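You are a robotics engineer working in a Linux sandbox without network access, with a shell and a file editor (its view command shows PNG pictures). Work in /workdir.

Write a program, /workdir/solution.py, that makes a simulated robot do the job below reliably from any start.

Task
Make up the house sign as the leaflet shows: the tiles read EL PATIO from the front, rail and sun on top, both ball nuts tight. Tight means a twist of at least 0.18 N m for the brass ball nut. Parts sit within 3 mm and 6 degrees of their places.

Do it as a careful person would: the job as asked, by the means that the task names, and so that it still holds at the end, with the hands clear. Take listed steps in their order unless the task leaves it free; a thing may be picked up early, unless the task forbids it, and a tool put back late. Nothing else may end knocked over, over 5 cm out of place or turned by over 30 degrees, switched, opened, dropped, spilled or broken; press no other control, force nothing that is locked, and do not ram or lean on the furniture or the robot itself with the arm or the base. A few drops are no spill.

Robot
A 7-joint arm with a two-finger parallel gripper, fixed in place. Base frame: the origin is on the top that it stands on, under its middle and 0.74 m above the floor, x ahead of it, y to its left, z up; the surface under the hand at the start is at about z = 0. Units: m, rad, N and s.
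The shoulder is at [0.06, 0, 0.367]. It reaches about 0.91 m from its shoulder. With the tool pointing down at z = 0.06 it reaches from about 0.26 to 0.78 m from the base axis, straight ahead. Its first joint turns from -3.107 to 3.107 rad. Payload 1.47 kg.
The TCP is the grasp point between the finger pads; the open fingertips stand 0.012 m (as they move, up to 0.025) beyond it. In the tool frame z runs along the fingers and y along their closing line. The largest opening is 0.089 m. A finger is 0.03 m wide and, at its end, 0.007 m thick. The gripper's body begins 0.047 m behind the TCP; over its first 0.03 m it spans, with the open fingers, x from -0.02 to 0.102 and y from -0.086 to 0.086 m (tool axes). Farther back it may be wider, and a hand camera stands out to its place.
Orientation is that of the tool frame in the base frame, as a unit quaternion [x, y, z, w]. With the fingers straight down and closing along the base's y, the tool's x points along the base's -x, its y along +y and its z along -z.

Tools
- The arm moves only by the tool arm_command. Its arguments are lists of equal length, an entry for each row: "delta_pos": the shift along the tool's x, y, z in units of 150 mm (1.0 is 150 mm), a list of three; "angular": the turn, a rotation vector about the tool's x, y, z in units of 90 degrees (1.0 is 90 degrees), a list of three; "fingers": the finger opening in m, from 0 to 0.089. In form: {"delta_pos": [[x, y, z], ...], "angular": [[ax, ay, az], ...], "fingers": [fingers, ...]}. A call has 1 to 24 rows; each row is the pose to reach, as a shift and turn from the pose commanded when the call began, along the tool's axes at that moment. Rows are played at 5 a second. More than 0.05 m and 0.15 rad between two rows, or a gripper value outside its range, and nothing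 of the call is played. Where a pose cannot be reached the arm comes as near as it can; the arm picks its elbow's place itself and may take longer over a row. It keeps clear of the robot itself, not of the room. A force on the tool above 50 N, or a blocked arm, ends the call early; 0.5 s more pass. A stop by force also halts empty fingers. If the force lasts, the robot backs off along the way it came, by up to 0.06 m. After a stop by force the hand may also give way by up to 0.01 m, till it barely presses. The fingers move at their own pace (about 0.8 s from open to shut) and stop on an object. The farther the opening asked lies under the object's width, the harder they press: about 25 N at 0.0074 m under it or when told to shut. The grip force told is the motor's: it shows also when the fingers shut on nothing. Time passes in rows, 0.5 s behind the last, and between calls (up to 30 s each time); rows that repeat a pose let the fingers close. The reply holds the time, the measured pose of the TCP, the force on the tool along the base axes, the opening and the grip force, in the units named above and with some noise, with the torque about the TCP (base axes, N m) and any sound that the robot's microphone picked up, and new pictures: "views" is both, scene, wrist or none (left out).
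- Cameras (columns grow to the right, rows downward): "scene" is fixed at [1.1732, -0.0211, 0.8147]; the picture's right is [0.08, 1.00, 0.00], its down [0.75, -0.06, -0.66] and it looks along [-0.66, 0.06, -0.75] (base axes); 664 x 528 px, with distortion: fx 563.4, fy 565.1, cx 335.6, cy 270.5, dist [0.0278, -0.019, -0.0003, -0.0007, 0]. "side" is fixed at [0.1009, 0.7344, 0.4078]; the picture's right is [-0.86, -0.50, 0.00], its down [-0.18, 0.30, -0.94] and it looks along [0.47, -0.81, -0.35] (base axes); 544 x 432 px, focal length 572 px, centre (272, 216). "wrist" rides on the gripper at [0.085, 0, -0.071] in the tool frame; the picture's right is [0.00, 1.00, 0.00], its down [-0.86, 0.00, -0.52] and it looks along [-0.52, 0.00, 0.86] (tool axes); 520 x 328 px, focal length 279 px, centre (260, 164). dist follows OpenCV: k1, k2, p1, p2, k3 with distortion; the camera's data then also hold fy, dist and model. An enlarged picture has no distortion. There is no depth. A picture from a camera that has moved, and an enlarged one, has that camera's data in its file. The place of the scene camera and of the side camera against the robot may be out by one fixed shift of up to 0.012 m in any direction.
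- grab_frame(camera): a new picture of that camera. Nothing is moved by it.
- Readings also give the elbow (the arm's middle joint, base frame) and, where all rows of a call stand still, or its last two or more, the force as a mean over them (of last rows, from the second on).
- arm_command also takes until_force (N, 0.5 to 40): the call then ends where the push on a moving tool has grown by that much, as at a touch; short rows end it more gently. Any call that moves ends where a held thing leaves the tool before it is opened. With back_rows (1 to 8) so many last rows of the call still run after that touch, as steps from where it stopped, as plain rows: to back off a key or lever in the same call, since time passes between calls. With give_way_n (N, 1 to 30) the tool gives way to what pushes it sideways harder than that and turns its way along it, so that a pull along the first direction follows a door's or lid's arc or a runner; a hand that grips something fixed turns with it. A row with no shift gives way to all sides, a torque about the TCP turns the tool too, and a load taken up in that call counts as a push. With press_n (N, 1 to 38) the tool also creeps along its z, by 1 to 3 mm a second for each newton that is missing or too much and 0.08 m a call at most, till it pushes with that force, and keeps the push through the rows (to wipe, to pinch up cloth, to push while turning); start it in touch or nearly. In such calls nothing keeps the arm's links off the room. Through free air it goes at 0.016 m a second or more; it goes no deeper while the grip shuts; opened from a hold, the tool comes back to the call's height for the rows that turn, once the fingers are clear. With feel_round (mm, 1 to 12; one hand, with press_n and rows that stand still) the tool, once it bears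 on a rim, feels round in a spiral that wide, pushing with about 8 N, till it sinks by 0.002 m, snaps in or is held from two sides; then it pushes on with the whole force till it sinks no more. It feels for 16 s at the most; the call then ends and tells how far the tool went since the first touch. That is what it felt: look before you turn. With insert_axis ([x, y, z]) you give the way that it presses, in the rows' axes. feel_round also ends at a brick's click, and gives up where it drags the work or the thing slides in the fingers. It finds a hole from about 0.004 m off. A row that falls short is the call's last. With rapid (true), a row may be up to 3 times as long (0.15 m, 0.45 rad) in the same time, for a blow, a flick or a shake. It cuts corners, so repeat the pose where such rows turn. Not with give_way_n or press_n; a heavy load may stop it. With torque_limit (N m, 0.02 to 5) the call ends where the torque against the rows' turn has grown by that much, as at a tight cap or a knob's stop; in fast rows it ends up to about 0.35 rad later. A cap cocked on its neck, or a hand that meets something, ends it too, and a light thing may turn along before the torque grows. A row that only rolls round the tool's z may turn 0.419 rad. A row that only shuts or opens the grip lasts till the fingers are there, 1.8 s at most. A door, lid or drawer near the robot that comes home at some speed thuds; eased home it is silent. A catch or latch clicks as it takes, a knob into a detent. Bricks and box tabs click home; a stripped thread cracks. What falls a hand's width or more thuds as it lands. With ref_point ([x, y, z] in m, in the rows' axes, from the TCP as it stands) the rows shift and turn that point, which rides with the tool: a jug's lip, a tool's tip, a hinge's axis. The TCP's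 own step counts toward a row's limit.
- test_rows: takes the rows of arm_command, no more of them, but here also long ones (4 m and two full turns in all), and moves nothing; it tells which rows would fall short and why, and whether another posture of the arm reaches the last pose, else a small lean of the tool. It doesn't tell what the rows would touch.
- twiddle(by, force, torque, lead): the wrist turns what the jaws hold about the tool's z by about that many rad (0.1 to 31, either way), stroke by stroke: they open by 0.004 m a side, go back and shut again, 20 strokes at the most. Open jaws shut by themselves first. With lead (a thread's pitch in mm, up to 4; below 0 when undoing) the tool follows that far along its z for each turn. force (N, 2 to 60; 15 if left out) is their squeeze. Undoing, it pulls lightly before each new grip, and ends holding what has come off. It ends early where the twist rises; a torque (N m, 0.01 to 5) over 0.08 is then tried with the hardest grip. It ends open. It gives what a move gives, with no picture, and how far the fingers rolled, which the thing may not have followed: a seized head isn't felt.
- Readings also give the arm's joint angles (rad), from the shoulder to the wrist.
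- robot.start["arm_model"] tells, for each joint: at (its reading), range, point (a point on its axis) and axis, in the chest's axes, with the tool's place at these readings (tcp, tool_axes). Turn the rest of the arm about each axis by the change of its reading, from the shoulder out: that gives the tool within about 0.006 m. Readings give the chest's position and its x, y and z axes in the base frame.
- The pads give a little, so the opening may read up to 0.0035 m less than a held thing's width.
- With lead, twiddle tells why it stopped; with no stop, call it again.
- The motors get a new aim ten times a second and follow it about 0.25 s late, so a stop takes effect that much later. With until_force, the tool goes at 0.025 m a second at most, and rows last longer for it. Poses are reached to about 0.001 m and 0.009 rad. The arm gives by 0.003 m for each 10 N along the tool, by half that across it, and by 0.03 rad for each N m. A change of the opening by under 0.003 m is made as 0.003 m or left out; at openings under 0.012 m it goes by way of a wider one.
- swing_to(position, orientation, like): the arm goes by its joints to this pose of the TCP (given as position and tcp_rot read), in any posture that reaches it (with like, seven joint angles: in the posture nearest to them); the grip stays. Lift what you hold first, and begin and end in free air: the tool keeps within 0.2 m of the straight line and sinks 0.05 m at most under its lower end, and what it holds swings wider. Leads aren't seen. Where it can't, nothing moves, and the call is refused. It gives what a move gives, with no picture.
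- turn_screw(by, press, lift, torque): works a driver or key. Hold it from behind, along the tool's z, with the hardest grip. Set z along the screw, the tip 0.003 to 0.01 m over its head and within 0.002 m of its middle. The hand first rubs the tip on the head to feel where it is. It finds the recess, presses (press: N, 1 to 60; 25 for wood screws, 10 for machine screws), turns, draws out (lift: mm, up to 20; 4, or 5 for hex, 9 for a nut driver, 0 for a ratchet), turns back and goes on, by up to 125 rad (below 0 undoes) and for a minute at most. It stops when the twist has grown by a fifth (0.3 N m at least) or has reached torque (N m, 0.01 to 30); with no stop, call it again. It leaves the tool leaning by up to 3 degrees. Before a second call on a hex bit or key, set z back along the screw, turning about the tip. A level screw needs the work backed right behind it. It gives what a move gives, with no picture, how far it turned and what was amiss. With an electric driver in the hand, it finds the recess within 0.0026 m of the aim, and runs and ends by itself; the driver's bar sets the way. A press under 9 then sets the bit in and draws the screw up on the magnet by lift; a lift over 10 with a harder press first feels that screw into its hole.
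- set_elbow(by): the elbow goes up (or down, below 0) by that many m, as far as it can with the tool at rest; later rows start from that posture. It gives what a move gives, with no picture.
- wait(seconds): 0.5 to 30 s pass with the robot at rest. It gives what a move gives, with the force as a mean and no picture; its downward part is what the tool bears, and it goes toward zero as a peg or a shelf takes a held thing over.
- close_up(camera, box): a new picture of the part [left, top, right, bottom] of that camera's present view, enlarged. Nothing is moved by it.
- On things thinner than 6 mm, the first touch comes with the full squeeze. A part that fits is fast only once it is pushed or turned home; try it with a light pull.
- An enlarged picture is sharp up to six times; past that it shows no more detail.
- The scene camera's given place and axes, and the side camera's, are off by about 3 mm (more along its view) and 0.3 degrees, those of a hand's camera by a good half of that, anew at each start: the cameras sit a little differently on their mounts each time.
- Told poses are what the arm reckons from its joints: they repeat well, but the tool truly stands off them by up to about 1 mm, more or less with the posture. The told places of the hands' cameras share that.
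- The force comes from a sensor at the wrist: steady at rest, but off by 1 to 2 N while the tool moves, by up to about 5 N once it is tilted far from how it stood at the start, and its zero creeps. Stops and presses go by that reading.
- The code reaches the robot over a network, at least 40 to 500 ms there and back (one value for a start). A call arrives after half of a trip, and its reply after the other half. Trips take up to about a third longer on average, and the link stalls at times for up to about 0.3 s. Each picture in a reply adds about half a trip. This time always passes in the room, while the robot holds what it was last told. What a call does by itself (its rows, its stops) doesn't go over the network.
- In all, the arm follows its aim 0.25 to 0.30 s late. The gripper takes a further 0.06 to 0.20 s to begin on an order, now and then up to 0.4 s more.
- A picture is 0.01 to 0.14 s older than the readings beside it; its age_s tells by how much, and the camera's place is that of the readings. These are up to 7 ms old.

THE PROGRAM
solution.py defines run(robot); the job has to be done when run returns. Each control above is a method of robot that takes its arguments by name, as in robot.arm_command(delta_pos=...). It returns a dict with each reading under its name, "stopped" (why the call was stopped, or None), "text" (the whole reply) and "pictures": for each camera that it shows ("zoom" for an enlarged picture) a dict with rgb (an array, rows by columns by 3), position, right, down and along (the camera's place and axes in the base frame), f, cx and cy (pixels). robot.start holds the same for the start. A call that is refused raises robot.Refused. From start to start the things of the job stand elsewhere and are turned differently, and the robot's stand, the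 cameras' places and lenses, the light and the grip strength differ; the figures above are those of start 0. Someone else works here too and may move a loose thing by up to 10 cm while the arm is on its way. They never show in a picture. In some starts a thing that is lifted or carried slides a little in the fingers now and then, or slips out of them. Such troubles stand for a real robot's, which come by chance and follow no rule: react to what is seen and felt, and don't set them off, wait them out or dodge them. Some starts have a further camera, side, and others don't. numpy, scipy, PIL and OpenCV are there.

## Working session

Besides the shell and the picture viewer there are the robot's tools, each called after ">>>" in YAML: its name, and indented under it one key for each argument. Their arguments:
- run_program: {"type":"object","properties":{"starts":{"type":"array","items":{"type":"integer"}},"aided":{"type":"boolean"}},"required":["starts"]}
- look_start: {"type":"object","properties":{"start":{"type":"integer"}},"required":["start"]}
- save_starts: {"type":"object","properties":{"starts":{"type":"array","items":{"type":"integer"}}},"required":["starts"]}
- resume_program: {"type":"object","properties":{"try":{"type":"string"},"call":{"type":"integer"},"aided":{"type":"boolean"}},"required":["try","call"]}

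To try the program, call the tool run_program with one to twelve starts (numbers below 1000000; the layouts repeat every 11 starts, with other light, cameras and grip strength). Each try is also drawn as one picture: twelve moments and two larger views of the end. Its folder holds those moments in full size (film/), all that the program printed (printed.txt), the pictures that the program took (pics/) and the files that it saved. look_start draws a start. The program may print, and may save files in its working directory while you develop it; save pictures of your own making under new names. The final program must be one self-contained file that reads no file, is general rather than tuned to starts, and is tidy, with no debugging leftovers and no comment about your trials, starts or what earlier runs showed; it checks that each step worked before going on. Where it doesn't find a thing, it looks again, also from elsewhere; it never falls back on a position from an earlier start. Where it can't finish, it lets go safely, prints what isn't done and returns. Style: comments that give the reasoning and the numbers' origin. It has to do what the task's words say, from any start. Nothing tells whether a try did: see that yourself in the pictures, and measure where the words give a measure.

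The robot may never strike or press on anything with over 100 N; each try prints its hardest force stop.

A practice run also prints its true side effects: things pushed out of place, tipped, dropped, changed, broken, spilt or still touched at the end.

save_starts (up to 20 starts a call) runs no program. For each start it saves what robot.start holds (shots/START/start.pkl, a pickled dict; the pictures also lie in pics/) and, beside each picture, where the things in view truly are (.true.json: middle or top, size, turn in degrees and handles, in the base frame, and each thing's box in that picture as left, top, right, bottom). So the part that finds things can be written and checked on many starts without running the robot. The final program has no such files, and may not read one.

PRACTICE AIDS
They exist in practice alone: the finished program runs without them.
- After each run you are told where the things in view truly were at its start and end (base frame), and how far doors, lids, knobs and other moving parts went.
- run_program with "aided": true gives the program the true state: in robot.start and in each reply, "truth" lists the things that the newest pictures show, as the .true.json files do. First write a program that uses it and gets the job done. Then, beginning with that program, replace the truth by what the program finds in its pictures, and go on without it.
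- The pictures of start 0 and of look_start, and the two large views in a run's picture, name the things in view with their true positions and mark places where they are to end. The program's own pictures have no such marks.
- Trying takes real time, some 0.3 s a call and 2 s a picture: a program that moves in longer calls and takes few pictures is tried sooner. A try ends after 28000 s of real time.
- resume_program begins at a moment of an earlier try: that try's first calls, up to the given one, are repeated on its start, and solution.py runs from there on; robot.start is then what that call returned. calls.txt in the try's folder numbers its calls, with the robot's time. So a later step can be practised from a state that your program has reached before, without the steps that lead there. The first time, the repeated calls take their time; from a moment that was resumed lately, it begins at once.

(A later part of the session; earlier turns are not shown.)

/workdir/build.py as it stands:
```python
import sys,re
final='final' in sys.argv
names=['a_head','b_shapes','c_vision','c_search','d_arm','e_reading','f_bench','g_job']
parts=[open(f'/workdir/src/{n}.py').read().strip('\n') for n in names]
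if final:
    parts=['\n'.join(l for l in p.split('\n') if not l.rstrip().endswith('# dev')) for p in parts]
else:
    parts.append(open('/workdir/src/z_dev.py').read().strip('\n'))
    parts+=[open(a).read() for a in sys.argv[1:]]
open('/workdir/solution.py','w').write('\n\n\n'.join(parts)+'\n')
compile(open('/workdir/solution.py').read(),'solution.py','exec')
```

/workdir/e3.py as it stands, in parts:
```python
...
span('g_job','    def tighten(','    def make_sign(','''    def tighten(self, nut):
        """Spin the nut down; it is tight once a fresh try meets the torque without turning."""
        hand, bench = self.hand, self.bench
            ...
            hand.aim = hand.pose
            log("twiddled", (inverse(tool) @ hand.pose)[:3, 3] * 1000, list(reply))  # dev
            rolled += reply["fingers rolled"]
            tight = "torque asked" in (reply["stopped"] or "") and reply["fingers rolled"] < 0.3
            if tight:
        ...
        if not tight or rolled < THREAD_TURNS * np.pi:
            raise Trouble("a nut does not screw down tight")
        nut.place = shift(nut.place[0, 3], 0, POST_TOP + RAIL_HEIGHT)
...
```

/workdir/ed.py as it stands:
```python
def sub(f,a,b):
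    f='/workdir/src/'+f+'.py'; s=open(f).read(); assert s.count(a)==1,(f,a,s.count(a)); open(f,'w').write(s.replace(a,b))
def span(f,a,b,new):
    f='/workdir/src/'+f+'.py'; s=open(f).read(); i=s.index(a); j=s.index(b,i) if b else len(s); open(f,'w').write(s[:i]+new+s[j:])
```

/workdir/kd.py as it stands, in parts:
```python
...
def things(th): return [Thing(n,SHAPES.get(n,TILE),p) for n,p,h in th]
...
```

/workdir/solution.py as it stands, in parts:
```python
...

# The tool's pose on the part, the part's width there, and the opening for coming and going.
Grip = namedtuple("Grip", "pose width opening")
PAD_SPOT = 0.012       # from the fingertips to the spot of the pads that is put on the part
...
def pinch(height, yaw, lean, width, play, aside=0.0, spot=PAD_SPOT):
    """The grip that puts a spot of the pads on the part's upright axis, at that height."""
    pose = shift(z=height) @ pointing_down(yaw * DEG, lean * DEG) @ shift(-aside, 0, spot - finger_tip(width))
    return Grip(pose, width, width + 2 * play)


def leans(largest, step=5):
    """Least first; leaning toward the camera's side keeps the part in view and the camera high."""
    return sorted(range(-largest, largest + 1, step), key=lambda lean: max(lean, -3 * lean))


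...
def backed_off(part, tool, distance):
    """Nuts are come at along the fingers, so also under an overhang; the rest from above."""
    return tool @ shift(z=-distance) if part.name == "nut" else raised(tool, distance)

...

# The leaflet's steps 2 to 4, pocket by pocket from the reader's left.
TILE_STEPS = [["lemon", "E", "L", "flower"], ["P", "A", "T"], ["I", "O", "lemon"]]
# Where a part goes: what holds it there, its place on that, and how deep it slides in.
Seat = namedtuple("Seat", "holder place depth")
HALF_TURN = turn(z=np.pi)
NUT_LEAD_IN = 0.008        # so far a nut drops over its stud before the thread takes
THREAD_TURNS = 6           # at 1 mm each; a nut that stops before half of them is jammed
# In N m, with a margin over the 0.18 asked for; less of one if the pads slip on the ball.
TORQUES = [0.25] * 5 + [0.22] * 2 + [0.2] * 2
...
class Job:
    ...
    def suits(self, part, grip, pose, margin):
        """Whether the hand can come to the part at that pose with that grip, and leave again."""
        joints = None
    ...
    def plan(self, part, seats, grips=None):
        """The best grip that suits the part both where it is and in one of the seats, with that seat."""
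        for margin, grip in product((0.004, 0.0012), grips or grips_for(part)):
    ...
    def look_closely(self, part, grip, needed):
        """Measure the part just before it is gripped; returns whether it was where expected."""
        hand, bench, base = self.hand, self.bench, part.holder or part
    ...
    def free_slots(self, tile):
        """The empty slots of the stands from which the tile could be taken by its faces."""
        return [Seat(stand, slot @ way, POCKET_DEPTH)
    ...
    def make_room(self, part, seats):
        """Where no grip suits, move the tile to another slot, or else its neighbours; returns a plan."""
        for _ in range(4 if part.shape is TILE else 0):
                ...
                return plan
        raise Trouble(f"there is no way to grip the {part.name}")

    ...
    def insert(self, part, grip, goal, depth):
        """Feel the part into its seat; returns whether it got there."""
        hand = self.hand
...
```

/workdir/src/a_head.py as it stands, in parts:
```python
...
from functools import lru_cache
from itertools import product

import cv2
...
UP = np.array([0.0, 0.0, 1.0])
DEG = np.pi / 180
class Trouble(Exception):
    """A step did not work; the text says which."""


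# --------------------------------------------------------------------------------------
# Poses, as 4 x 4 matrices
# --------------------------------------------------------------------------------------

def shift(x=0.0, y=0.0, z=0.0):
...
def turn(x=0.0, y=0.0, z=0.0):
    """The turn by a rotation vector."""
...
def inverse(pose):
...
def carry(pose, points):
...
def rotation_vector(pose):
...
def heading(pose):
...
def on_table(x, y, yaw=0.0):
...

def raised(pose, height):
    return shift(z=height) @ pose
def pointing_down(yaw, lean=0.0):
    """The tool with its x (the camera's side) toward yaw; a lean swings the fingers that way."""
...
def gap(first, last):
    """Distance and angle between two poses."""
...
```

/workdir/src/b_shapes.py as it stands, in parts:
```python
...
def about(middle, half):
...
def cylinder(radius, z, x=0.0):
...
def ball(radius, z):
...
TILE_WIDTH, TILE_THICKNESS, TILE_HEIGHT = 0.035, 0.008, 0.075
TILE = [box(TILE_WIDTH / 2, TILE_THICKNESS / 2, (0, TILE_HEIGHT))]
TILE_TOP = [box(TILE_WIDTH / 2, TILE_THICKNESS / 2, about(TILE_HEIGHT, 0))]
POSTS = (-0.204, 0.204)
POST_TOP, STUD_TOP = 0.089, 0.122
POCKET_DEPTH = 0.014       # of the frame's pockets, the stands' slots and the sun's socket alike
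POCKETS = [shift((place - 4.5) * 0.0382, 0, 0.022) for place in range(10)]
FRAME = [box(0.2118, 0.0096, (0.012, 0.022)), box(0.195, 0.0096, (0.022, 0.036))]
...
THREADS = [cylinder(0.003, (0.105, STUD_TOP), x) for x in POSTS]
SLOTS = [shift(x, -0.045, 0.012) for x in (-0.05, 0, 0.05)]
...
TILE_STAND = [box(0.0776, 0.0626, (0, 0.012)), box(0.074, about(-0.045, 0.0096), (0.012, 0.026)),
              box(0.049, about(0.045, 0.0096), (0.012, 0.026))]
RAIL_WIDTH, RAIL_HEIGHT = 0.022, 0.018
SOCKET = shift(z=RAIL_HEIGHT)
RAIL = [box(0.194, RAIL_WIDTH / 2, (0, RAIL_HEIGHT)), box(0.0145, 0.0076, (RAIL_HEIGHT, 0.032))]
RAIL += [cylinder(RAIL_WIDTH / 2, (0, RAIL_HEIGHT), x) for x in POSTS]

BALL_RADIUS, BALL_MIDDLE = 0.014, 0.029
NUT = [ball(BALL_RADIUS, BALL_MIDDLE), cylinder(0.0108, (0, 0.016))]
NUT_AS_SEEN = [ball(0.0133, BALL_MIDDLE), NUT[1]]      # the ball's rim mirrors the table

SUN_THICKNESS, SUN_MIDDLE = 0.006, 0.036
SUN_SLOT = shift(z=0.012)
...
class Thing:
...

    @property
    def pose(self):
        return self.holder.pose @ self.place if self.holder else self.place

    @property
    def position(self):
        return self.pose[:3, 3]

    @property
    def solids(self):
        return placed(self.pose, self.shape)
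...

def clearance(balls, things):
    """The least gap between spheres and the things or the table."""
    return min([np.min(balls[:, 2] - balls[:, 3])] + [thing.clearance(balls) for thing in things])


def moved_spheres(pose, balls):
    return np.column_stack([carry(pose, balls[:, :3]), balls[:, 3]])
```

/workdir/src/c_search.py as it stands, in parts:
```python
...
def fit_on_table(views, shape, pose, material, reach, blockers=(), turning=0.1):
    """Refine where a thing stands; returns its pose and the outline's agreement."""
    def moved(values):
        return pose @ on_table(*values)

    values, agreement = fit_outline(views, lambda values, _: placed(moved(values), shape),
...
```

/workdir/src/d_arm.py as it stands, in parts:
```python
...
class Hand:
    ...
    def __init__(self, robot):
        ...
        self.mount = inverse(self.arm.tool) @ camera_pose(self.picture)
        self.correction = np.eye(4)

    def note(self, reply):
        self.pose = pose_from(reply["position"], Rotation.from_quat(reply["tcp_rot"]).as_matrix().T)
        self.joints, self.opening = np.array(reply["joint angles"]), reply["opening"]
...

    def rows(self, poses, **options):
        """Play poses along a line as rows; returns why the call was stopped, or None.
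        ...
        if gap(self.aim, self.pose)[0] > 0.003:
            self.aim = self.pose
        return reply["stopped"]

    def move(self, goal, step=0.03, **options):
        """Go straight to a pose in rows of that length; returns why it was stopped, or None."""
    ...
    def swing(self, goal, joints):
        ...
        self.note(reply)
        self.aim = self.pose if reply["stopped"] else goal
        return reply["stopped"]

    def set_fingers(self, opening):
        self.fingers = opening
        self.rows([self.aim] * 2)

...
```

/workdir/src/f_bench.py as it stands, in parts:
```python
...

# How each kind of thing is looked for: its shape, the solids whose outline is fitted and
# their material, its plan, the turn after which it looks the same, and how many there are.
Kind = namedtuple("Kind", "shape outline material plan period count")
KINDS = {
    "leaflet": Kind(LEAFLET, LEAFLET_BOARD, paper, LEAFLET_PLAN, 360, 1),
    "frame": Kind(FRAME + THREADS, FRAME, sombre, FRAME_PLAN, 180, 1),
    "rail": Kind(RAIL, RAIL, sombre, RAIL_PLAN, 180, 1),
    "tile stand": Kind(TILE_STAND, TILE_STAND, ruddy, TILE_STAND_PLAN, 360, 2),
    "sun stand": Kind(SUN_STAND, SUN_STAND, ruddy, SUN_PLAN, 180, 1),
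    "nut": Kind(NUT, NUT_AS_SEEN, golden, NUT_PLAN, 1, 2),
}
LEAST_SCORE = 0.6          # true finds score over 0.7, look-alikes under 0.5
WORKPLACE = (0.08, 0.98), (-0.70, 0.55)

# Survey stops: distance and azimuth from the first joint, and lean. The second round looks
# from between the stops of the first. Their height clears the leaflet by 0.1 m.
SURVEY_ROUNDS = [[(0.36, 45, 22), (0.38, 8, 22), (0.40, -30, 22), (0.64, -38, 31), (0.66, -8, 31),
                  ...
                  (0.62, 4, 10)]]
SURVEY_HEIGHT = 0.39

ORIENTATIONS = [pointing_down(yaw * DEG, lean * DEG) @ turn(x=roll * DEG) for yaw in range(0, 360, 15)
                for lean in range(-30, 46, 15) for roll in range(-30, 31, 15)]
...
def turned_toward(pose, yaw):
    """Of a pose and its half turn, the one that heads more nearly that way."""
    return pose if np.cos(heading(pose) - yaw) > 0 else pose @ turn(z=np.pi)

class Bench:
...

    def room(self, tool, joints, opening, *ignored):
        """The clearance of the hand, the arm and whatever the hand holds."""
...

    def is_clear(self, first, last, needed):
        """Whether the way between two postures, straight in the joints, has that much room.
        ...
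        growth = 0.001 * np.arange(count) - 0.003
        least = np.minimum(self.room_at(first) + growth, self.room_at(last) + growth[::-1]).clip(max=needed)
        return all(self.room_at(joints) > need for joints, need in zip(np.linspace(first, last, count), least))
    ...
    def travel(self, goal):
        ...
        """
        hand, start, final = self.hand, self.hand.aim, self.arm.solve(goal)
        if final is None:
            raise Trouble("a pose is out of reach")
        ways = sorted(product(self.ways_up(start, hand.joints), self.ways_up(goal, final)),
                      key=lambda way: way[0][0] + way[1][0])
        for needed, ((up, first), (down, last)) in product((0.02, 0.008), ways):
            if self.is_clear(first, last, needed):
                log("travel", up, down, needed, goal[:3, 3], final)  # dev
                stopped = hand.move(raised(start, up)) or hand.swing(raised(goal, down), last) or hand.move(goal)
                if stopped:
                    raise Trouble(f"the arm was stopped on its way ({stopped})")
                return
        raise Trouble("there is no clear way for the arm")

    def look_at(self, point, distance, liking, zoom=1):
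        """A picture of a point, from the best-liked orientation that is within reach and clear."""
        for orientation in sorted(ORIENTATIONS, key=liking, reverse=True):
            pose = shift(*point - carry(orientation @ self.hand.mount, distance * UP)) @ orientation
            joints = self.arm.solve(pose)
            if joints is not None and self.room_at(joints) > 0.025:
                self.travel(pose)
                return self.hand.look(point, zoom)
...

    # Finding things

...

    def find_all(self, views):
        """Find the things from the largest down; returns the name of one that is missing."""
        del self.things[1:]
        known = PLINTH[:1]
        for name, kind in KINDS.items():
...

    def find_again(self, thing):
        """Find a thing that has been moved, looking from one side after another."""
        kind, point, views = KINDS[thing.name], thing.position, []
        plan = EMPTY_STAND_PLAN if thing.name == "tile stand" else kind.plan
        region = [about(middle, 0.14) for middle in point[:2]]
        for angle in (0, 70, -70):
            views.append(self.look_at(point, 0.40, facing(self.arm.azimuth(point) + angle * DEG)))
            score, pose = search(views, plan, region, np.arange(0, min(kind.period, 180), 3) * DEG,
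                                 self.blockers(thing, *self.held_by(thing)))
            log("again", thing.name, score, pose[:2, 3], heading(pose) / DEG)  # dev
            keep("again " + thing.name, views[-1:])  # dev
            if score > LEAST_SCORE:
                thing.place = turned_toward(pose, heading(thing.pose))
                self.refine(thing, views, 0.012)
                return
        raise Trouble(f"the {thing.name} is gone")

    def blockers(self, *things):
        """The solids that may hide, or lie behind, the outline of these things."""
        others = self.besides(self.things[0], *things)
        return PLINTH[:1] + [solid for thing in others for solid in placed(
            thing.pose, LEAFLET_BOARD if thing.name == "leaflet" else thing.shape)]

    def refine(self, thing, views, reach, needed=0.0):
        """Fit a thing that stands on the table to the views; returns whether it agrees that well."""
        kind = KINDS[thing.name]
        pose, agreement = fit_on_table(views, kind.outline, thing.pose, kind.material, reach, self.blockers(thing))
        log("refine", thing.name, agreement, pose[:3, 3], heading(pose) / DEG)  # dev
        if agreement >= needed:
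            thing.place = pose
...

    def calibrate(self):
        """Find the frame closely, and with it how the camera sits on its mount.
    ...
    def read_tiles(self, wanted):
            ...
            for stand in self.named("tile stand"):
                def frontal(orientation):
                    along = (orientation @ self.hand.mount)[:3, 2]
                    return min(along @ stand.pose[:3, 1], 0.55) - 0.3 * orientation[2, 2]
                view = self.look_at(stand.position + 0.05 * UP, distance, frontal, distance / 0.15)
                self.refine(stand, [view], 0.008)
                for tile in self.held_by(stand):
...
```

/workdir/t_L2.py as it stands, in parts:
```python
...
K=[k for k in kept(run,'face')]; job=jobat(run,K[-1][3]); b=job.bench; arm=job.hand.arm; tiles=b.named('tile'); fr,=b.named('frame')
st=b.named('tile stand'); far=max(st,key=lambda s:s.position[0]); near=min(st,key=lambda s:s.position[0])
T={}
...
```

```bash
cd /workdir && mkdir -p bak && cp -r src bak/src_013 && cat > e4.py <<'E'
from ed import *
sub('a_head','''from itertools import product
''','''from itertools import chain, islice, product
''')
sub('a_head','''    """A step did not work; the text says which."""
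''','''    """A step did not work; the text says which."""


class Mishap(Trouble):
    """A part was missed, lost or would not go in, and may be tried again."""
''')
sub('a_head','''def raised(pose, height):''','''HALF_TURN = turn(z=np.pi)


def raised(pose, height):''')
sub('b_shapes','''RAIL += [cylinder(RAIL_WIDTH / 2, (0, RAIL_HEIGHT), x) for x in POSTS]
''','''RAIL += [cylinder(RAIL_WIDTH / 2, (0, RAIL_HEIGHT), x) for x in POSTS]
RAIL_LYING = shift(z=RAIL_WIDTH / 2) @ turn(x=np.pi / 2) @ shift(z=-RAIL_HEIGHT / 2)
''')
sub('b_shapes','''the ball's rim mirrors the table
''','''the ball's rim mirrors the table
NUT_LYING = shift(z=BALL_RADIUS) @ turn(y=83 * DEG) @ shift(z=-BALL_MIDDLE)      # on ball and collar
''')
sub('b_shapes','''    @property
    def solids(self):''','''    @property
    def middle(self):
        return carry(self.pose, np.mean(self.bounds, axis=0))

    @property
    def upright(self):
        return self.pose[2, 2] > 0.7

    @property
    def solids(self):''')
span('b_shapes','def clearance(balls, things):','def moved_spheres','''def clearance(balls, things):
    return min(thing.clearance(balls) for thing in things)


''')
sub('c_search','''    def moved(values):
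        return pose @ on_table(*values)
''','''    def moved(values):
        return shift(*pose[:3, 3]) @ on_table(*values) @ shift(*-pose[:3, 3]) @ pose
''')
# hand
sub('d_arm','''        self.correction = np.eye(4)

''','''        self.correction = np.eye(4)
        self.gripped = None            # the opening at which a part is held

''')
sub('d_arm','''    def rows(self, poses, **options):''','''    def check_grip(self):
        """The opening is steady to 0.5 mm while a part is held, so a change means a slip."""
        if self.gripped and abs(self.opening - self.gripped) > 0.0015:
            self.gripped = None
            raise Mishap("it slipped")

    def rows(self, poses, **options):''')
sub('d_arm','''            self.aim = self.pose
        return reply["stopped"]
''','''            self.aim = self.pose
        self.check_grip()
        return reply["stopped"]
''')
sub('d_arm','''        self.aim = self.pose if reply["stopped"] else goal
        return''','''        self.aim = self.pose if reply["stopped"] else goal
        self.check_grip()
        return''')
sub('d_arm','''        self.fingers = opening
        self.rows''','''        self.fingers, self.gripped = opening, None
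        self.rows''')
# bench
span('f_bench','# How each kind','LEAST_SCORE','''# How each kind of thing is looked for: its shape, the solids whose outline is fitted and
# their material, its plan, the turn after which it looks the same, and how many there are.
Kind = namedtuple("Kind", "shape outline material plan period count")
KINDS = {
    "leaflet": Kind(LEAFLET, LEAFLET_BOARD, paper, LEAFLET_PLAN, 360, 1),
    "frame": Kind(FRAME + THREADS, FRAME, sombre, FRAME_PLAN, 180, 1),
    "rail": Kind(RAIL, RAIL, sombre, RAIL_PLAN, 180, 1),
    "tile stand": Kind(TILE_STAND, TILE_STAND, ruddy, TILE_STAND_PLAN, 360, 2),
    "sun stand": Kind(SUN_STAND, SUN_STAND, ruddy, SUN_PLAN, 180, 1),
    "nut": Kind(NUT, NUT_AS_SEEN, golden, NUT_PLAN, 1, 2),
}
# How a fallen part may come to rest; a nut may also stay on the base of a stand.
RESTS = {"rail": [np.eye(4), RAIL_LYING, HALF_TURN @ RAIL_LYING],
         "nut": [raised(rest, height) for height in (0, 0.012) for rest in
                 [np.eye(4)] + [turn(z=yaw * DEG) @ NUT_LYING for yaw in range(0, 360, 45)]]}
''')
sub('f_bench','''SURVEY_HEIGHT = 0.39
''','''SURVEY_HEIGHT = 0.39
LONGEST_SLIDE = 0.025      # so much lower a part may come to hang in the fingers
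''')
sub('f_bench','''else pose @ turn(z=np.pi)''','''else pose @ HALF_TURN''')
span('f_bench','    def room(self','    def is_clear(','''    def room(self, tool, joints, opening, ignored=None, slides=(0.0,)):
        """The clearance of the hand, the arm and whatever the hand holds, slid down by so much."""
        load = self.held_by(self.hand)
        balls = [moved_spheres(tool, HAND_SPHERES), moved_spheres(tool, finger_spheres(round(opening, 3))),
                 self.arm.limb_spheres(joints)]
        balls = np.vstack(balls + [moved_spheres(raised(tool @ thing.place, -slide), thing.spheres)
                                   for thing in load for slide in slides])
        return min(np.min(balls[:, 2] - balls[:, 3]), clearance(balls, self.besides(ignored, *load)))

    def room_at(self, joints):
        return self.room(self.arm.forward(joints)[0], joints, self.hand.opening, slides=(0.0, LONGEST_SLIDE))

''')
sub('f_bench','''growth[::-1]).clip(max=needed)''','''growth[::-1]).clip(0, needed)''')
span('f_bench','        hand, start, final = self.hand, self.hand.aim, self.arm.solve(goal)','    def look_at(','''        hand, start, final = self.hand, self.hand.aim, self.arm.solve(goal)
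        if np.less(gap(start, goal), (0.01, 0.1)).all():
            hand.move(goal)
            return
        if final is None:
            raise Trouble("a pose is out of reach")
        ways = sorted(product(self.ways_up(start, hand.joints), self.ways_up(goal, final)),
                      key=lambda way: way[0][0] + way[1][0])
        for needed, ((up, first), (down, last)) in product((0.02, 0.008), ways):
            if self.is_clear(first, last, needed):
                log("travel", up, down, needed, goal[:3, 3], final)  # dev
                try:
                    stopped = hand.move(raised(start, up)) or hand.swing(raised(goal, down), last) or hand.move(goal)
                except hand.robot.Refused:
                    continue
                if stopped:
                    raise Trouble(f"the arm was stopped on its way ({stopped})")
                return
        raise Trouble("there is no clear way for the arm")

''')
span('f_bench','    # Finding things','    def find_all(','''    def look_from_front(self, point, back, distance):
        """A picture of what stands round a point, looking toward back as far as the reach allows."""
        def frontal(orientation):
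            return min((orientation @ self.hand.mount)[:3, 2] @ back, 0.55) - 0.3 * orientation[2, 2]

        return self.look_at(point, distance, frontal, distance / 0.15)

    def views_of(self, thing):
        """Pictures of a thing, taken as they are asked for: from here, then from other sides."""
        if thing.name == "rail":       # only a view from the side shows both its ends
            for angle in (-90, 90):
                yield self.look_at(thing.middle, 0.33, facing(heading(thing.pose) + angle * DEG))
            return
        zoom = np.clip(0.15 / np.ptp(thing.bounds, axis=0).max(), 1, 2.5)
        yield self.hand.look(thing.middle, zoom)
        for angle in (70, -70, 0):
            yield self.look_at(thing.middle, 0.25, facing(self.arm.azimuth(thing.middle) + angle * DEG), zoom)

    def tour(self, stops):
        """Pictures from survey stops, taken as they are asked for."""
        hand = self.hand
        for radius, azimuth, lean in stops:
            pose = on_table(*self.arm.points[0, :2], azimuth * DEG) @ shift(radius, 0, SURVEY_HEIGHT)
            self.travel(pose @ pointing_down(0, lean * DEG))
            yield hand.look()

    # Finding things

    def survey(self):
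        """Look over the table and find everything; where something is missing, look again."""
        hand, views = self.hand, []
        hand.move(raised(hand.aim, SURVEY_HEIGHT - hand.aim[2, 3]))
        for stops in SURVEY_ROUNDS:
            del self.things[1:]
            views += self.tour(stops)
            missing = self.find_all(views)
            if not missing:
                return
        raise Trouble(f"found no {missing}")

''')
sub('f_bench','''        del self.things[1:]
        known = PLINTH[:1]''','''        known = PLINTH[:1]''')
span('f_bench','    def find_again(','    def blockers(','''    def find_again(self, thing):
        """Find a thing that was moved or fell: near its last place first, then all over the table."""
        kind, point = KINDS[thing.name], thing.position * [1, 1, 0]
        plan = EMPTY_STAND_PLAN if thing.name == "tile stand" else kind.plan
        reach = 0.6 if thing.name == "nut" else 0.14        # a nut rolls
        region = [np.clip(about(middle, reach), *limits) for middle, limits in zip(point, WORKPLACE)]
        self.hand.set_fingers(FULLY_OPEN)
        nearby = (self.look_at(point, 0.40, facing(self.arm.azimuth(point) + angle * DEG)) for angle in (0, 70, -70))
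        for view in chain(nearby, *map(self.tour, SURVEY_ROUNDS)):
            score, pose = search([view], plan, region, np.arange(0, min(kind.period, 180), 3) * DEG,
                                 self.blockers(thing, *self.held_by(thing)))
            log("again", thing.name, score, pose[:2, 3], heading(pose) / DEG)  # dev
            keep("again " + thing.name, view)  # dev
            if score > LEAST_SCORE and self.settle(thing, turned_toward(pose, heading(thing.pose))):
                return
        raise Trouble(f"the {thing.name} is gone")

    def settle(self, thing, pose):
        """Tell from two sides how a thing rests about that place; returns whether it is there."""
        kind, thing.place = KINDS[thing.name], pose
        views = list(islice(self.views_of(thing), 3))
        keep("settle " + thing.name, (views, pose))  # dev
        fits = [fit_on_table(views, kind.outline, pose @ rest, kind.material, 0.015, self.blockers(thing))
                for rest in RESTS.get(thing.name, [np.eye(4)])]
        thing.place, agreement = max(fits, key=lambda fit: fit[1])
        log("settle", thing.name, np.round([fit[1] for fit in fits], 2), thing.middle, thing.pose[:3, 2])  # dev
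        return agreement > 0.5

''')
sub('f_bench','''    def calibrate(self):''','''    def measure(self, part, view, reach):
        """Fit a part that sits in a holder to the view; returns its pose and the agreement."""
        outline, material = {"rail": (RAIL, iron), "nut": (NUT_AS_SEEN, golden), "sun": (SUN, golden)}.get(
            part.name, (TILE_TOP, glowing))
        pose, agreement = fit_on_table([view], outline, part.pose, material, reach, turning=0.01)
        log("measure", part.name, agreement, (inverse(part.pose) @ pose)[:2, 3] * 1000)  # dev
        return pose, agreement

    def calibrate(self):''')
span('f_bench','''                def frontal(orientation):
                    along''','                self.refine(stand, [view], 0.008)','''                view = self.look_from_front(stand.position + 0.05 * UP, stand.pose[:3, 1], distance)
''')
E
python3 e4.py && cat > src/g_job.py <<'E'
# --------------------------------------------------------------------------------------
# Grips
# --------------------------------------------------------------------------------------

# The tool's pose on the part, the part's width there, and the opening for coming and going.
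Grip = namedtuple("Grip", "pose width opening")
HOVER = 0.11           # lifts a tile's foot from its slot over the other tiles, even after a slide


def pinch(height, yaw, lean, width, play, spot=0.012, aside=0.0):
    """The grip that puts a spot of the pads on the part's upright axis, at that height.

    The spot lies so far behind the fingertips, and so far aside toward the camera.
    """
    pose = shift(z=height) @ pointing_down(yaw * DEG, lean * DEG) @ shift(-aside, 0, spot - finger_tip(width))
    return Grip(pose, width, width + 2 * play)


def leans(largest, step=5):
    """Least first; leaning toward the camera's side keeps the part in view and the camera high."""
    return sorted(range(-largest, largest + 1, step), key=lambda lean: max(lean, -3 * lean))


# Grips are listed best first: deep, so that a slide does not end in a fall, and upright.
# A tile is taken by its faces, which leaves room for its neighbours. At the edge of reach
# the hand leans far along the row, and has to grip higher to pass over the next tile.
FACE_GRIPS = [pinch(TILE_HEIGHT - depth, yaw, lean, TILE_THICKNESS, 0.009)
              for depth, most in ((0.028, 10), (0.020, 20), (0.012, 55), (0.006, 55), (0.001, 55))
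              for lean in leans(most) for yaw in (180, 0)]
EDGE_GRIPS = [pinch(TILE_HEIGHT - depth, yaw, lean, TILE_WIDTH, 0.006)
              for depth in (0.024, 0.012) for lean in leans(45) for yaw in (90, -90)]
RAIL_GRIPS = [pinch(0.016, yaw, 0, RAIL_WIDTH, 0.010) for yaw in (180, 0)]
SUN_GRIPS = [pinch(height, yaw, lean, SUN_THICKNESS, 0.009)
             for lean in leans(40, 10) for height in (0.032, 0.038) for yaw in (180, 0)]
NUT_GRIPS = [pinch(BALL_MIDDLE, yaw, lean, 2 * BALL_RADIUS, 0.007, spot)
             for lean in leans(60, 10) for spot in (0.022, 0.016, 0.010) for yaw in range(0, 360, 15)]
TURNING_GRIPS = [pinch(BALL_MIDDLE, yaw, 0, 2 * BALL_RADIUS, 0.007, 0.016) for yaw in range(0, 360, 15)]

# A part that lies on its side is pinched along the axis that it fell about, with a corner of
# the pads and at a slant, so that the hand clears the table before and after standing it up.
# For the rail that is on the ends of the sun's socket. A nut that has rolled against
# something is first taken away by its ends.
LYING_RAIL_GRIPS = [pinch(0.025, yaw, lean, 0.029, 0.006, -0.0004, -0.0088) for lean in (65, 60) for yaw in (90, -90)]
LYING_NUT_GRIPS = [pinch(BALL_MIDDLE, yaw, lean, 2 * BALL_RADIUS, play, 0.009, 0.008 * np.sign(lean))
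                   for play in (0.007, 0.004) for lean in (60, 50, 70, -40) for yaw in (180, 0)]
LYING_NUT_GRIPS += [grip._replace(pose=inverse(NUT_LYING) @ shift(-0.0075) @ grip.pose) for grip in (
    pinch(0.012, yaw, lean, 0.043, 0.005, 0.009, -0.008 * np.sign(lean)) for lean in leans(40, 20) for yaw in (90, -90))]


def grips_for(part):
    if not part.upright:
        return LYING_NUT_GRIPS if part.name == "nut" else LYING_RAIL_GRIPS
    return {"rail": RAIL_GRIPS, "nut": NUT_GRIPS, "sun": SUN_GRIPS}.get(part.name, FACE_GRIPS + EDGE_GRIPS)


def backed_off(part, tool, distance):
    """Nuts are come at along the fingers, so also under an overhang; the rest from above."""
    return tool @ shift(z=-distance) if part.name == "nut" else raised(tool, distance)


# --------------------------------------------------------------------------------------
# The job
# --------------------------------------------------------------------------------------

# The leaflet's steps 2 to 4, pocket by pocket from the reader's left.
TILE_STEPS = [["lemon", "E", "L", "flower"], ["P", "A", "T"], ["I", "O", "lemon"]]

NUT_LEAD_IN = 0.008        # so far a nut drops over its stud before the thread takes
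THREAD_TURNS = 6           # of 1 mm each; a nut that stops before half of them is jammed
# In N m, with a margin over the 0.18 asked for; less of one if the pads slip on the ball.
TORQUES = [0.25] * 5 + [0.22] * 2 + [0.2] * 2

# Offsets in mm along and across the pads, tried in turn when a part meets the rim; the
# chamfers catch about 2 mm. They reach farthest along the pads, where a part can swing.
OFFSETS = [(0, 0), (3, 0), (-3, 0), (0, 2), (0, -2), (6, 0), (-6, 0), (3, 2), (-3, -2), (3, -2), (-3, 2),
           (9, 0), (-9, 0)]
RIM = 0.0065           # from the middle of a slot, socket or hole to the flat beside it
HOME = 0.003           # a part this near to its seat has arrived


class Seat(namedtuple("Seat", "holder place depth")):
    """Where a part goes: what holds it (None for the table), its place there, how deep it slides in."""

    @property
    def pose(self):
        return self.holder.pose @ self.place if self.holder else self.place


class Job:
    def __init__(self, robot):
        self.hand = Hand(robot)
        self.bench = Bench(self.hand)
        self.to_do = [motif + " tile" for motif in chain(*TILE_STEPS)] + ["rail", "nut", "nut", "sun"]

    # Planning

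    def suits(self, part, grip, pose, margin):
        """Whether the hand can come to the part at that pose with that grip, and leave again."""
        joints = None
        for distance, opening, needed in [(0, grip.width, 0.001)] + [
                (distance, grip.opening, margin) for distance in (0, 0.015, 0.04, HOVER)]:
            tool = backed_off(part, pose @ grip.pose, distance)
            joints = self.hand.arm.solve(tool, joints)
            if joints is None or self.bench.room(tool, joints, opening, part) < needed:
                return False
        return True

    def plan(self, part, seats, grips=None):
        """The best grip that suits the part both where it is and in one of the seats, with that seat."""
        for margin, grip in product((0.004, 0.0012) if part.upright else (0.0012,), grips or grips_for(part)):
            if self.suits(part, grip, part.pose, margin):
                for seat in seats:
                    if self.suits(part, grip, seat.pose, margin):
                        return grip, seat
        return None

    def free_slots(self, tile):
        """The empty slots of the stands from which the tile could be taken by its faces."""
        return [Seat(stand, slot @ way, POCKET_DEPTH)
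                for stand in self.bench.named("tile stand") for slot in SLOTS
                if all(gap(other.place, slot)[0] > 0.01 for other in self.bench.held_by(stand))
                and any(self.suits(tile, grip, stand.pose @ slot, 0.004) for grip in FACE_GRIPS[:50])
                for way in (np.eye(4), HALF_TURN)]

    def free_ground(self, part):
        """Open places on the table near a fallen part, to stand it on or, failing that, to lay it."""
        frame, = self.bench.named("frame")
        here = on_table(*part.middle[:2], heading(part.pose))
        farthest = max(gap(here, frame.pose)[0], 0.25)      # farther out the table may end
        steps = sorted(product(np.arange(-4, 5) * 0.04, repeat=2), key=np.linalg.norm)
        places = (shift(*step) @ here @ turn(z=yaw * DEG) for step in steps for yaw in (0, 180, 60, -60, 120, -120))
        places = list(islice((place for place in places if gap(place, frame.pose)[0] <= farthest and clearance(
            moved_spheres(place, part.spheres), self.bench.besides(part)) >= AMPLE), 60))
        rests = [np.eye(4)] + [NUT_LYING] * (part.name == "nut")
        return [Seat(None, place @ rest, 0.0) for rest in rests for place in places]

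    def make_room(self, part, seats):
        """Where no grip suits, move the tile to another slot, or else its neighbours; returns a plan."""
        for _ in range(4 if part.shape is TILE else 0):
            near = [tile for tile in self.bench.held_by(part.holder) if gap(tile.pose, part.pose)[0] < 0.06]
            for tile in sorted(near, key=lambda tile: tile is not part):
                slots = [slot for slot in self.free_slots(tile) if gap(slot.pose, part.pose)[0] > 0.06]
                if self.plan(tile, slots):
                    log("park", tile.name)  # dev
                    self.bring(tile, slots)
                    break
            plan = self.plan(part, seats)
            if plan:
                return plan
        raise Trouble(f"there is no way to grip the {part.name}")

    # Moving one part

    def bring(self, part, seats):
        """Take the part to one of the seats, going after it if it is moved or slips away."""
        bench, needed = self.bench, 0.7
        for _ in range(10):
            goals = seats if part.upright else self.free_ground(part)
            grip, seat = self.plan(part, goals) or self.make_room(part, goals)
            log("grip", part.name, rotation_vector(grip.pose), grip.pose[:3, 3], grip.width, seat.pose[:3, 3])  # dev
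            before = part.pose
            if not self.look_closely(part, grip, needed):
                bench.find_again(part.holder or part)
                needed = 0.5
            elif gap(before, part.pose)[0] < 0.005:      # or else the plan is stale
                try:
                    self.transfer(part, grip, seat)
                    if goals is seats:
                        return
                except Mishap as mishap:
                    print(f"The {part.name} is tried again: {mishap}.")
                if part.holder is None:
                    bench.find_again(part)
        raise Trouble(f"the {part.name} could not be brought to its place")

    def look_closely(self, part, grip, needed):
        """Measure the part just before it is gripped; returns whether it was where expected."""
        bench, base = self.bench, part.holder or part
        self.hand.set_fingers(FULLY_OPEN)
        if part.name != "rail":
            bench.travel(backed_off(part, part.pose @ grip.pose, HOVER))
        for view in islice(bench.views_of(base), 2):
            if bench.refine(base, [view], 0.008, needed):
                if part.shape is not TILE:
                    return True
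                pose, agreement = bench.measure(part, view, 0.003)      # it has some play in its slot
                if agreement >= needed:
                    part.place = inverse(base.pose) @ pose
                    return True
        return False

    def transfer(self, part, grip, seat):
        """Grip the part and set it in the seat. If that fails, the hand still ends empty and raised."""
        origin = Seat(part.holder, part.place, POCKET_DEPTH if part.holder else 0.0)
        self.take(part, grip)
        try:
            self.lift(part)
            self.put(part, grip, seat)
        except (Trouble, self.hand.robot.Refused):
            self.put_back(part, grip, origin)
            raise
        self.let_go(part, grip, seat)
        if seat.holder:
            self.inspect(part)

    def take(self, part, grip):
        hand, tool = self.hand, part.pose @ grip.pose
        hand.set_fingers(grip.opening)
        self.bench.travel(backed_off(part, tool, HOVER))
        hand.move(tool, 0.01, until_force=6)
        slack = inverse(hand.pose) @ tool
        if np.linalg.norm(slack[:3, 3]) < 0.003:
            hand.set_fingers(0.0)
        if abs(hand.opening - grip.width) > 0.004:
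            self.let_go(part, grip, Seat(part.holder, part.place, 0.0))
            raise Mishap("the fingers missed it")
        # Closing centres the part between the pads; along them it stays where it stood.
        hand.gripped = hand.opening
        part.seat(hand, shift(slack[0, 3], 0, slack[2, 3]) @ turn(y=rotation_vector(slack)[1]) @ inverse(grip.pose))
        keep("shut " + part.name, (hand.look(carry(hand.pose, [0, 0, 0.03]), 1.5), part.place))  # dev

    def lift(self, part):
        """Slowly out of the slot, then up."""
        hand, tool = self.hand, self.hand.aim
        if hand.move(backed_off(part, tool, 0.02), 0.004) or hand.move(backed_off(part, tool, HOVER), 0.02):
            raise Mishap("it did not come free")

    def put(self, part, grip, seat):
        hand, bench = self.hand, self.bench
        bench.travel(raised(seat.pose @ inverse(part.place), HOVER))
        if seat.holder in bench.named("tile stand") and not any(
                bench.refine(seat.holder, [view], 0.008, 0.5) for view in islice(bench.views_of(seat.holder), 2)):
            raise Trouble("a tile stand is no longer where it was")
        keep("held " + part.name, (hand.look(carry(hand.pose, [0, 0, 0.03]), 1.5), part.place))  # dev
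        if part.shape is TILE:      # pass the neighbours on the side that has more room
            tool = max((seat.pose @ shift(x) @ inverse(part.place) for x in (0, -0.0025, 0.0025, -0.006, 0.006)),
                       key=lambda tool: bench.room(raised(tool, 0.04), hand.joints, grip.width))
            bench.travel(raised(tool, HOVER))
            hand.move(raised(tool, seat.depth + 0.012), 0.01, until_force=4)
        if not self.insert(part, seat):
            raise Mishap("it did not go into its place")

    def insert(self, part, seat):
        """Feel the part into its seat; returns whether it got there."""
        hand, goal, slid = self.hand, seat.pose, None
        across = hand.aim[:3, 1]

        def attempt(offset, rise):
            tool = shift(*offset) @ goal @ inverse(part.place)
            height = hand.aim[2, 3] - tool[2, 3]
            height = min(max(height, seat.depth), HOVER - rise) + rise
            hand.move(raised(hand.aim, tool[2, 3] + height - hand.aim[2, 3]), 0.005)
            hand.move(raised(tool, height), 0.005)
            hand.move(raised(tool, min(height, seat.depth + 0.012)), 0.01, until_force=4)
            log("attempt", offset * 1000)  # dev
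            return self.feel_down(part, tool, seat)

        for along, sideways in OFFSETS:
            offset = (along * np.cross(across, UP) + sideways * across) / 1000
            height = attempt(offset, 0.003)
            if slid is None and HOME <= height < seat.depth + LONGEST_SLIDE:
                # It may have slid in the fingers. A touch on the flat of the rim tells how far.
                slid = attempt(offset + RIM * goal[:3, 1], min(height, seat.depth) + 0.003) - seat.depth
                log("slid", slid * 1000)  # dev
                part.place = inverse(hand.pose) @ raised(part.pose, -slid)
                height = attempt(offset, 0.003)
            if height < HOME:
                return True
        return False

    def feel_down(self, part, tool, seat):
        """Lower the part until it stops, and return its height over the seat.

        The push is light until the part is past the chamfer, since a corner on the rim would
        turn it in the fingers. Between pushes the hand gives way to the side force.
        """
        hand, unloaded = self.hand, self.hand.force
        heights = [np.inf, part.position[2] - seat.pose[2, 3]]
        while heights[-2] - heights[-1] > 0.0003 and heights[-1] > HOME / 2:
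            hand.move(raised(tool, -0.006), 0.001, until_force=4 if heights[-1] > seat.depth - 0.002 else 9)
            heights.append(part.position[2] - seat.pose[2, 3])
            log("feel", part.name, (inverse(seat.pose) @ part.pose)[:3, 3] * 1000, hand.force - unloaded)  # dev
            tool = shift(*(hand.force - unloaded)[:2] * 0.0002) @ tool
        return heights[-1]

    def put_back(self, part, grip, origin):
        """Set down, where it came from, whatever is still in the fingers, and let go."""
        hand, tool = self.hand, origin.pose @ grip.pose
        hand.gripped = None
        if hand.opening > 0.002:
            on_its_way_up = backed_off(part, tool, gap(tool, hand.aim)[0])
            if gap(on_its_way_up, hand.aim)[0] > 0.01:
                hand.move(raised(hand.aim, 0.05))
                self.bench.travel(backed_off(part, tool, HOVER))
            hand.move(tool, 0.004, until_force=3)
            if origin.holder and hand.opening > 0.002:
                self.insert(part, origin)
        elif origin.holder is None:
            origin = Seat(None, shift(*(hand.pose - tool)[:2, 3]) @ origin.place, 0.0)     # it fell here
        self.let_go(part, grip, origin)

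    def let_go(self, part, grip, seat):
        hand = self.hand
        hand.set_fingers(grip.opening)
        part.seat(seat.holder, seat.place)
        left = gap(seat.pose @ grip.pose, hand.aim)[0]
        hand.move(backed_off(part, hand.aim, max(HOVER - left, 0)))

    def inspect(self, part):
        """See that the part, now let go, sits in its place."""
        self.hand.set_fingers(FULLY_OPEN)
        for view in self.bench.views_of(part):
            keep("placed " + part.name, (view, part.pose))  # dev
            pose, agreement = self.bench.measure(part, view, 0.005)
            if agreement > 0.4 and gap(pose, part.pose)[0] < 0.003:
                return
        raise Trouble(f"the {part.name} is not seen in its place")

    def tighten(self, nut):
        """Spin the nut down; it is tight once a fresh try meets the torque without turning."""
        hand, seat = self.hand, Seat(nut.holder, nut.place, 0.0)
        plan = self.plan(nut, [seat], TURNING_GRIPS)
        if plan is None:
            raise Trouble("there is no room to turn a nut")
        grip, rolled = plan[0], 0.0
        self.bench.travel(raised(nut.pose @ grip.pose, 0.05))
        hand.set_fingers(grip.opening)
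        hand.move(nut.pose @ grip.pose, 0.01, until_force=6)
        for torque in TORQUES:
            reply = hand.note(hand.robot.twiddle(by=31.0, lead=1.0, torque=torque))
            hand.aim = hand.pose
            log("twiddled", (inverse(nut.pose @ grip.pose) @ hand.pose)[:3, 3] * 1000)  # dev
            rolled += reply["fingers rolled"]
            tight = "torque asked" in (reply["stopped"] or "") and reply["fingers rolled"] < 0.3
            if tight:
                break
        self.let_go(nut, grip, seat._replace(place=shift(seat.place[0, 3], 0, POST_TOP + RAIL_HEIGHT)))
        if not tight or rolled < THREAD_TURNS * np.pi:
            raise Trouble("a nut does not screw down tight")
        self.inspect(nut)

    # The leaflet's steps

    def set_tiles(self, frame):
        pockets = iter(POCKETS)
        for step in TILE_STEPS:
            moves = []
            for motif, pocket in zip(step, pockets):
                # Of two alike the nearer goes first, which frees a slot within easy reach.
                tile = min((tile for tile in self.bench.named(motif + " tile") if tile.holder is not frame),
                           key=lambda tile: np.linalg.norm(tile.position))
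                moves.append((tile, [Seat(frame, pocket, POCKET_DEPTH)]))
            # A tile that can only be taken by its edges goes in before its neighbours, but
            # after the others, whose slots it may need.
            awkward = np.array([self.plan(*move, FACE_GRIPS) is None for move in moves])
            beside = np.convolve(awkward, [1, 0, 1])[1:-1] > 0
            for index in np.argsort(np.where(awkward, 1, 2 * beside), kind="stable"):
                tile, seats = moves[index]
                self.bring(tile, seats)
                self.to_do.remove(tile.name)

    def set_nuts(self, frame):
        for x in POSTS:
            stud = shift(x, 0, STUD_TOP - NUT_LEAD_IN)
            nut = min((nut for nut in self.bench.named("nut") if nut.holder is None),
                      key=lambda nut: gap(nut.pose, frame.pose @ stud)[0])
            self.bring(nut, [Seat(frame, stud @ turn(z=yaw * DEG), NUT_LEAD_IN) for yaw in range(0, 360, 30)])
            self.tighten(nut)
            self.to_do.remove("nut")

    def read_sign(self, frame):
        """Read the finished sign from the front, half by half; this also leaves the hand clear of it."""
        for side in (-1, 1):
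            view = self.bench.look_from_front(carry(frame.pose, [side * 0.095, 0, 0.06]), frame.pose[:3, 1], 0.27)
            keep("final", view)  # dev
            for tile in self.bench.held_by(frame):
                if tile.shape is TILE and tile.place[0, 3] * side > 0:
                    score = likeness(face_of(view, tile), tile.name.split()[0])
                    log("sign", tile.name, score)  # dev
                    if score < 0.4:
                        raise Trouble(f"the {tile.name} cannot be read in its place")

    def make_sign(self):
        bench = self.bench
        bench.survey()
        bench.calibrate()
        bench.read_tiles(list(chain(*TILE_STEPS)))
        (frame,), (rail,), (sun,) = bench.named("frame"), bench.named("rail"), bench.named("sun")
        self.set_tiles(frame)
        self.bring(rail, [Seat(frame, shift(z=POST_TOP) @ way, STUD_TOP - POST_TOP) for way in (np.eye(4), HALF_TURN)])
        self.to_do.remove("rail")
        self.set_nuts(frame)
        self.bring(sun, [Seat(rail, SOCKET @ way, POCKET_DEPTH) for way in (np.eye(4), HALF_TURN)])
        self.to_do.remove("sun")
        self.read_sign(frame)


def run(robot):
    job = Job(robot)
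    try:
        job.make_sign()
        print("The sign is made up.")
    except (Trouble, robot.Refused) as trouble:
        log(_traceback.format_exc())  # dev
        print(f"Stopped: {trouble}. Not done: {', '.join(job.to_do) or 'the last check'}.")
E
python3 build.py
```

```text
(no output)
```

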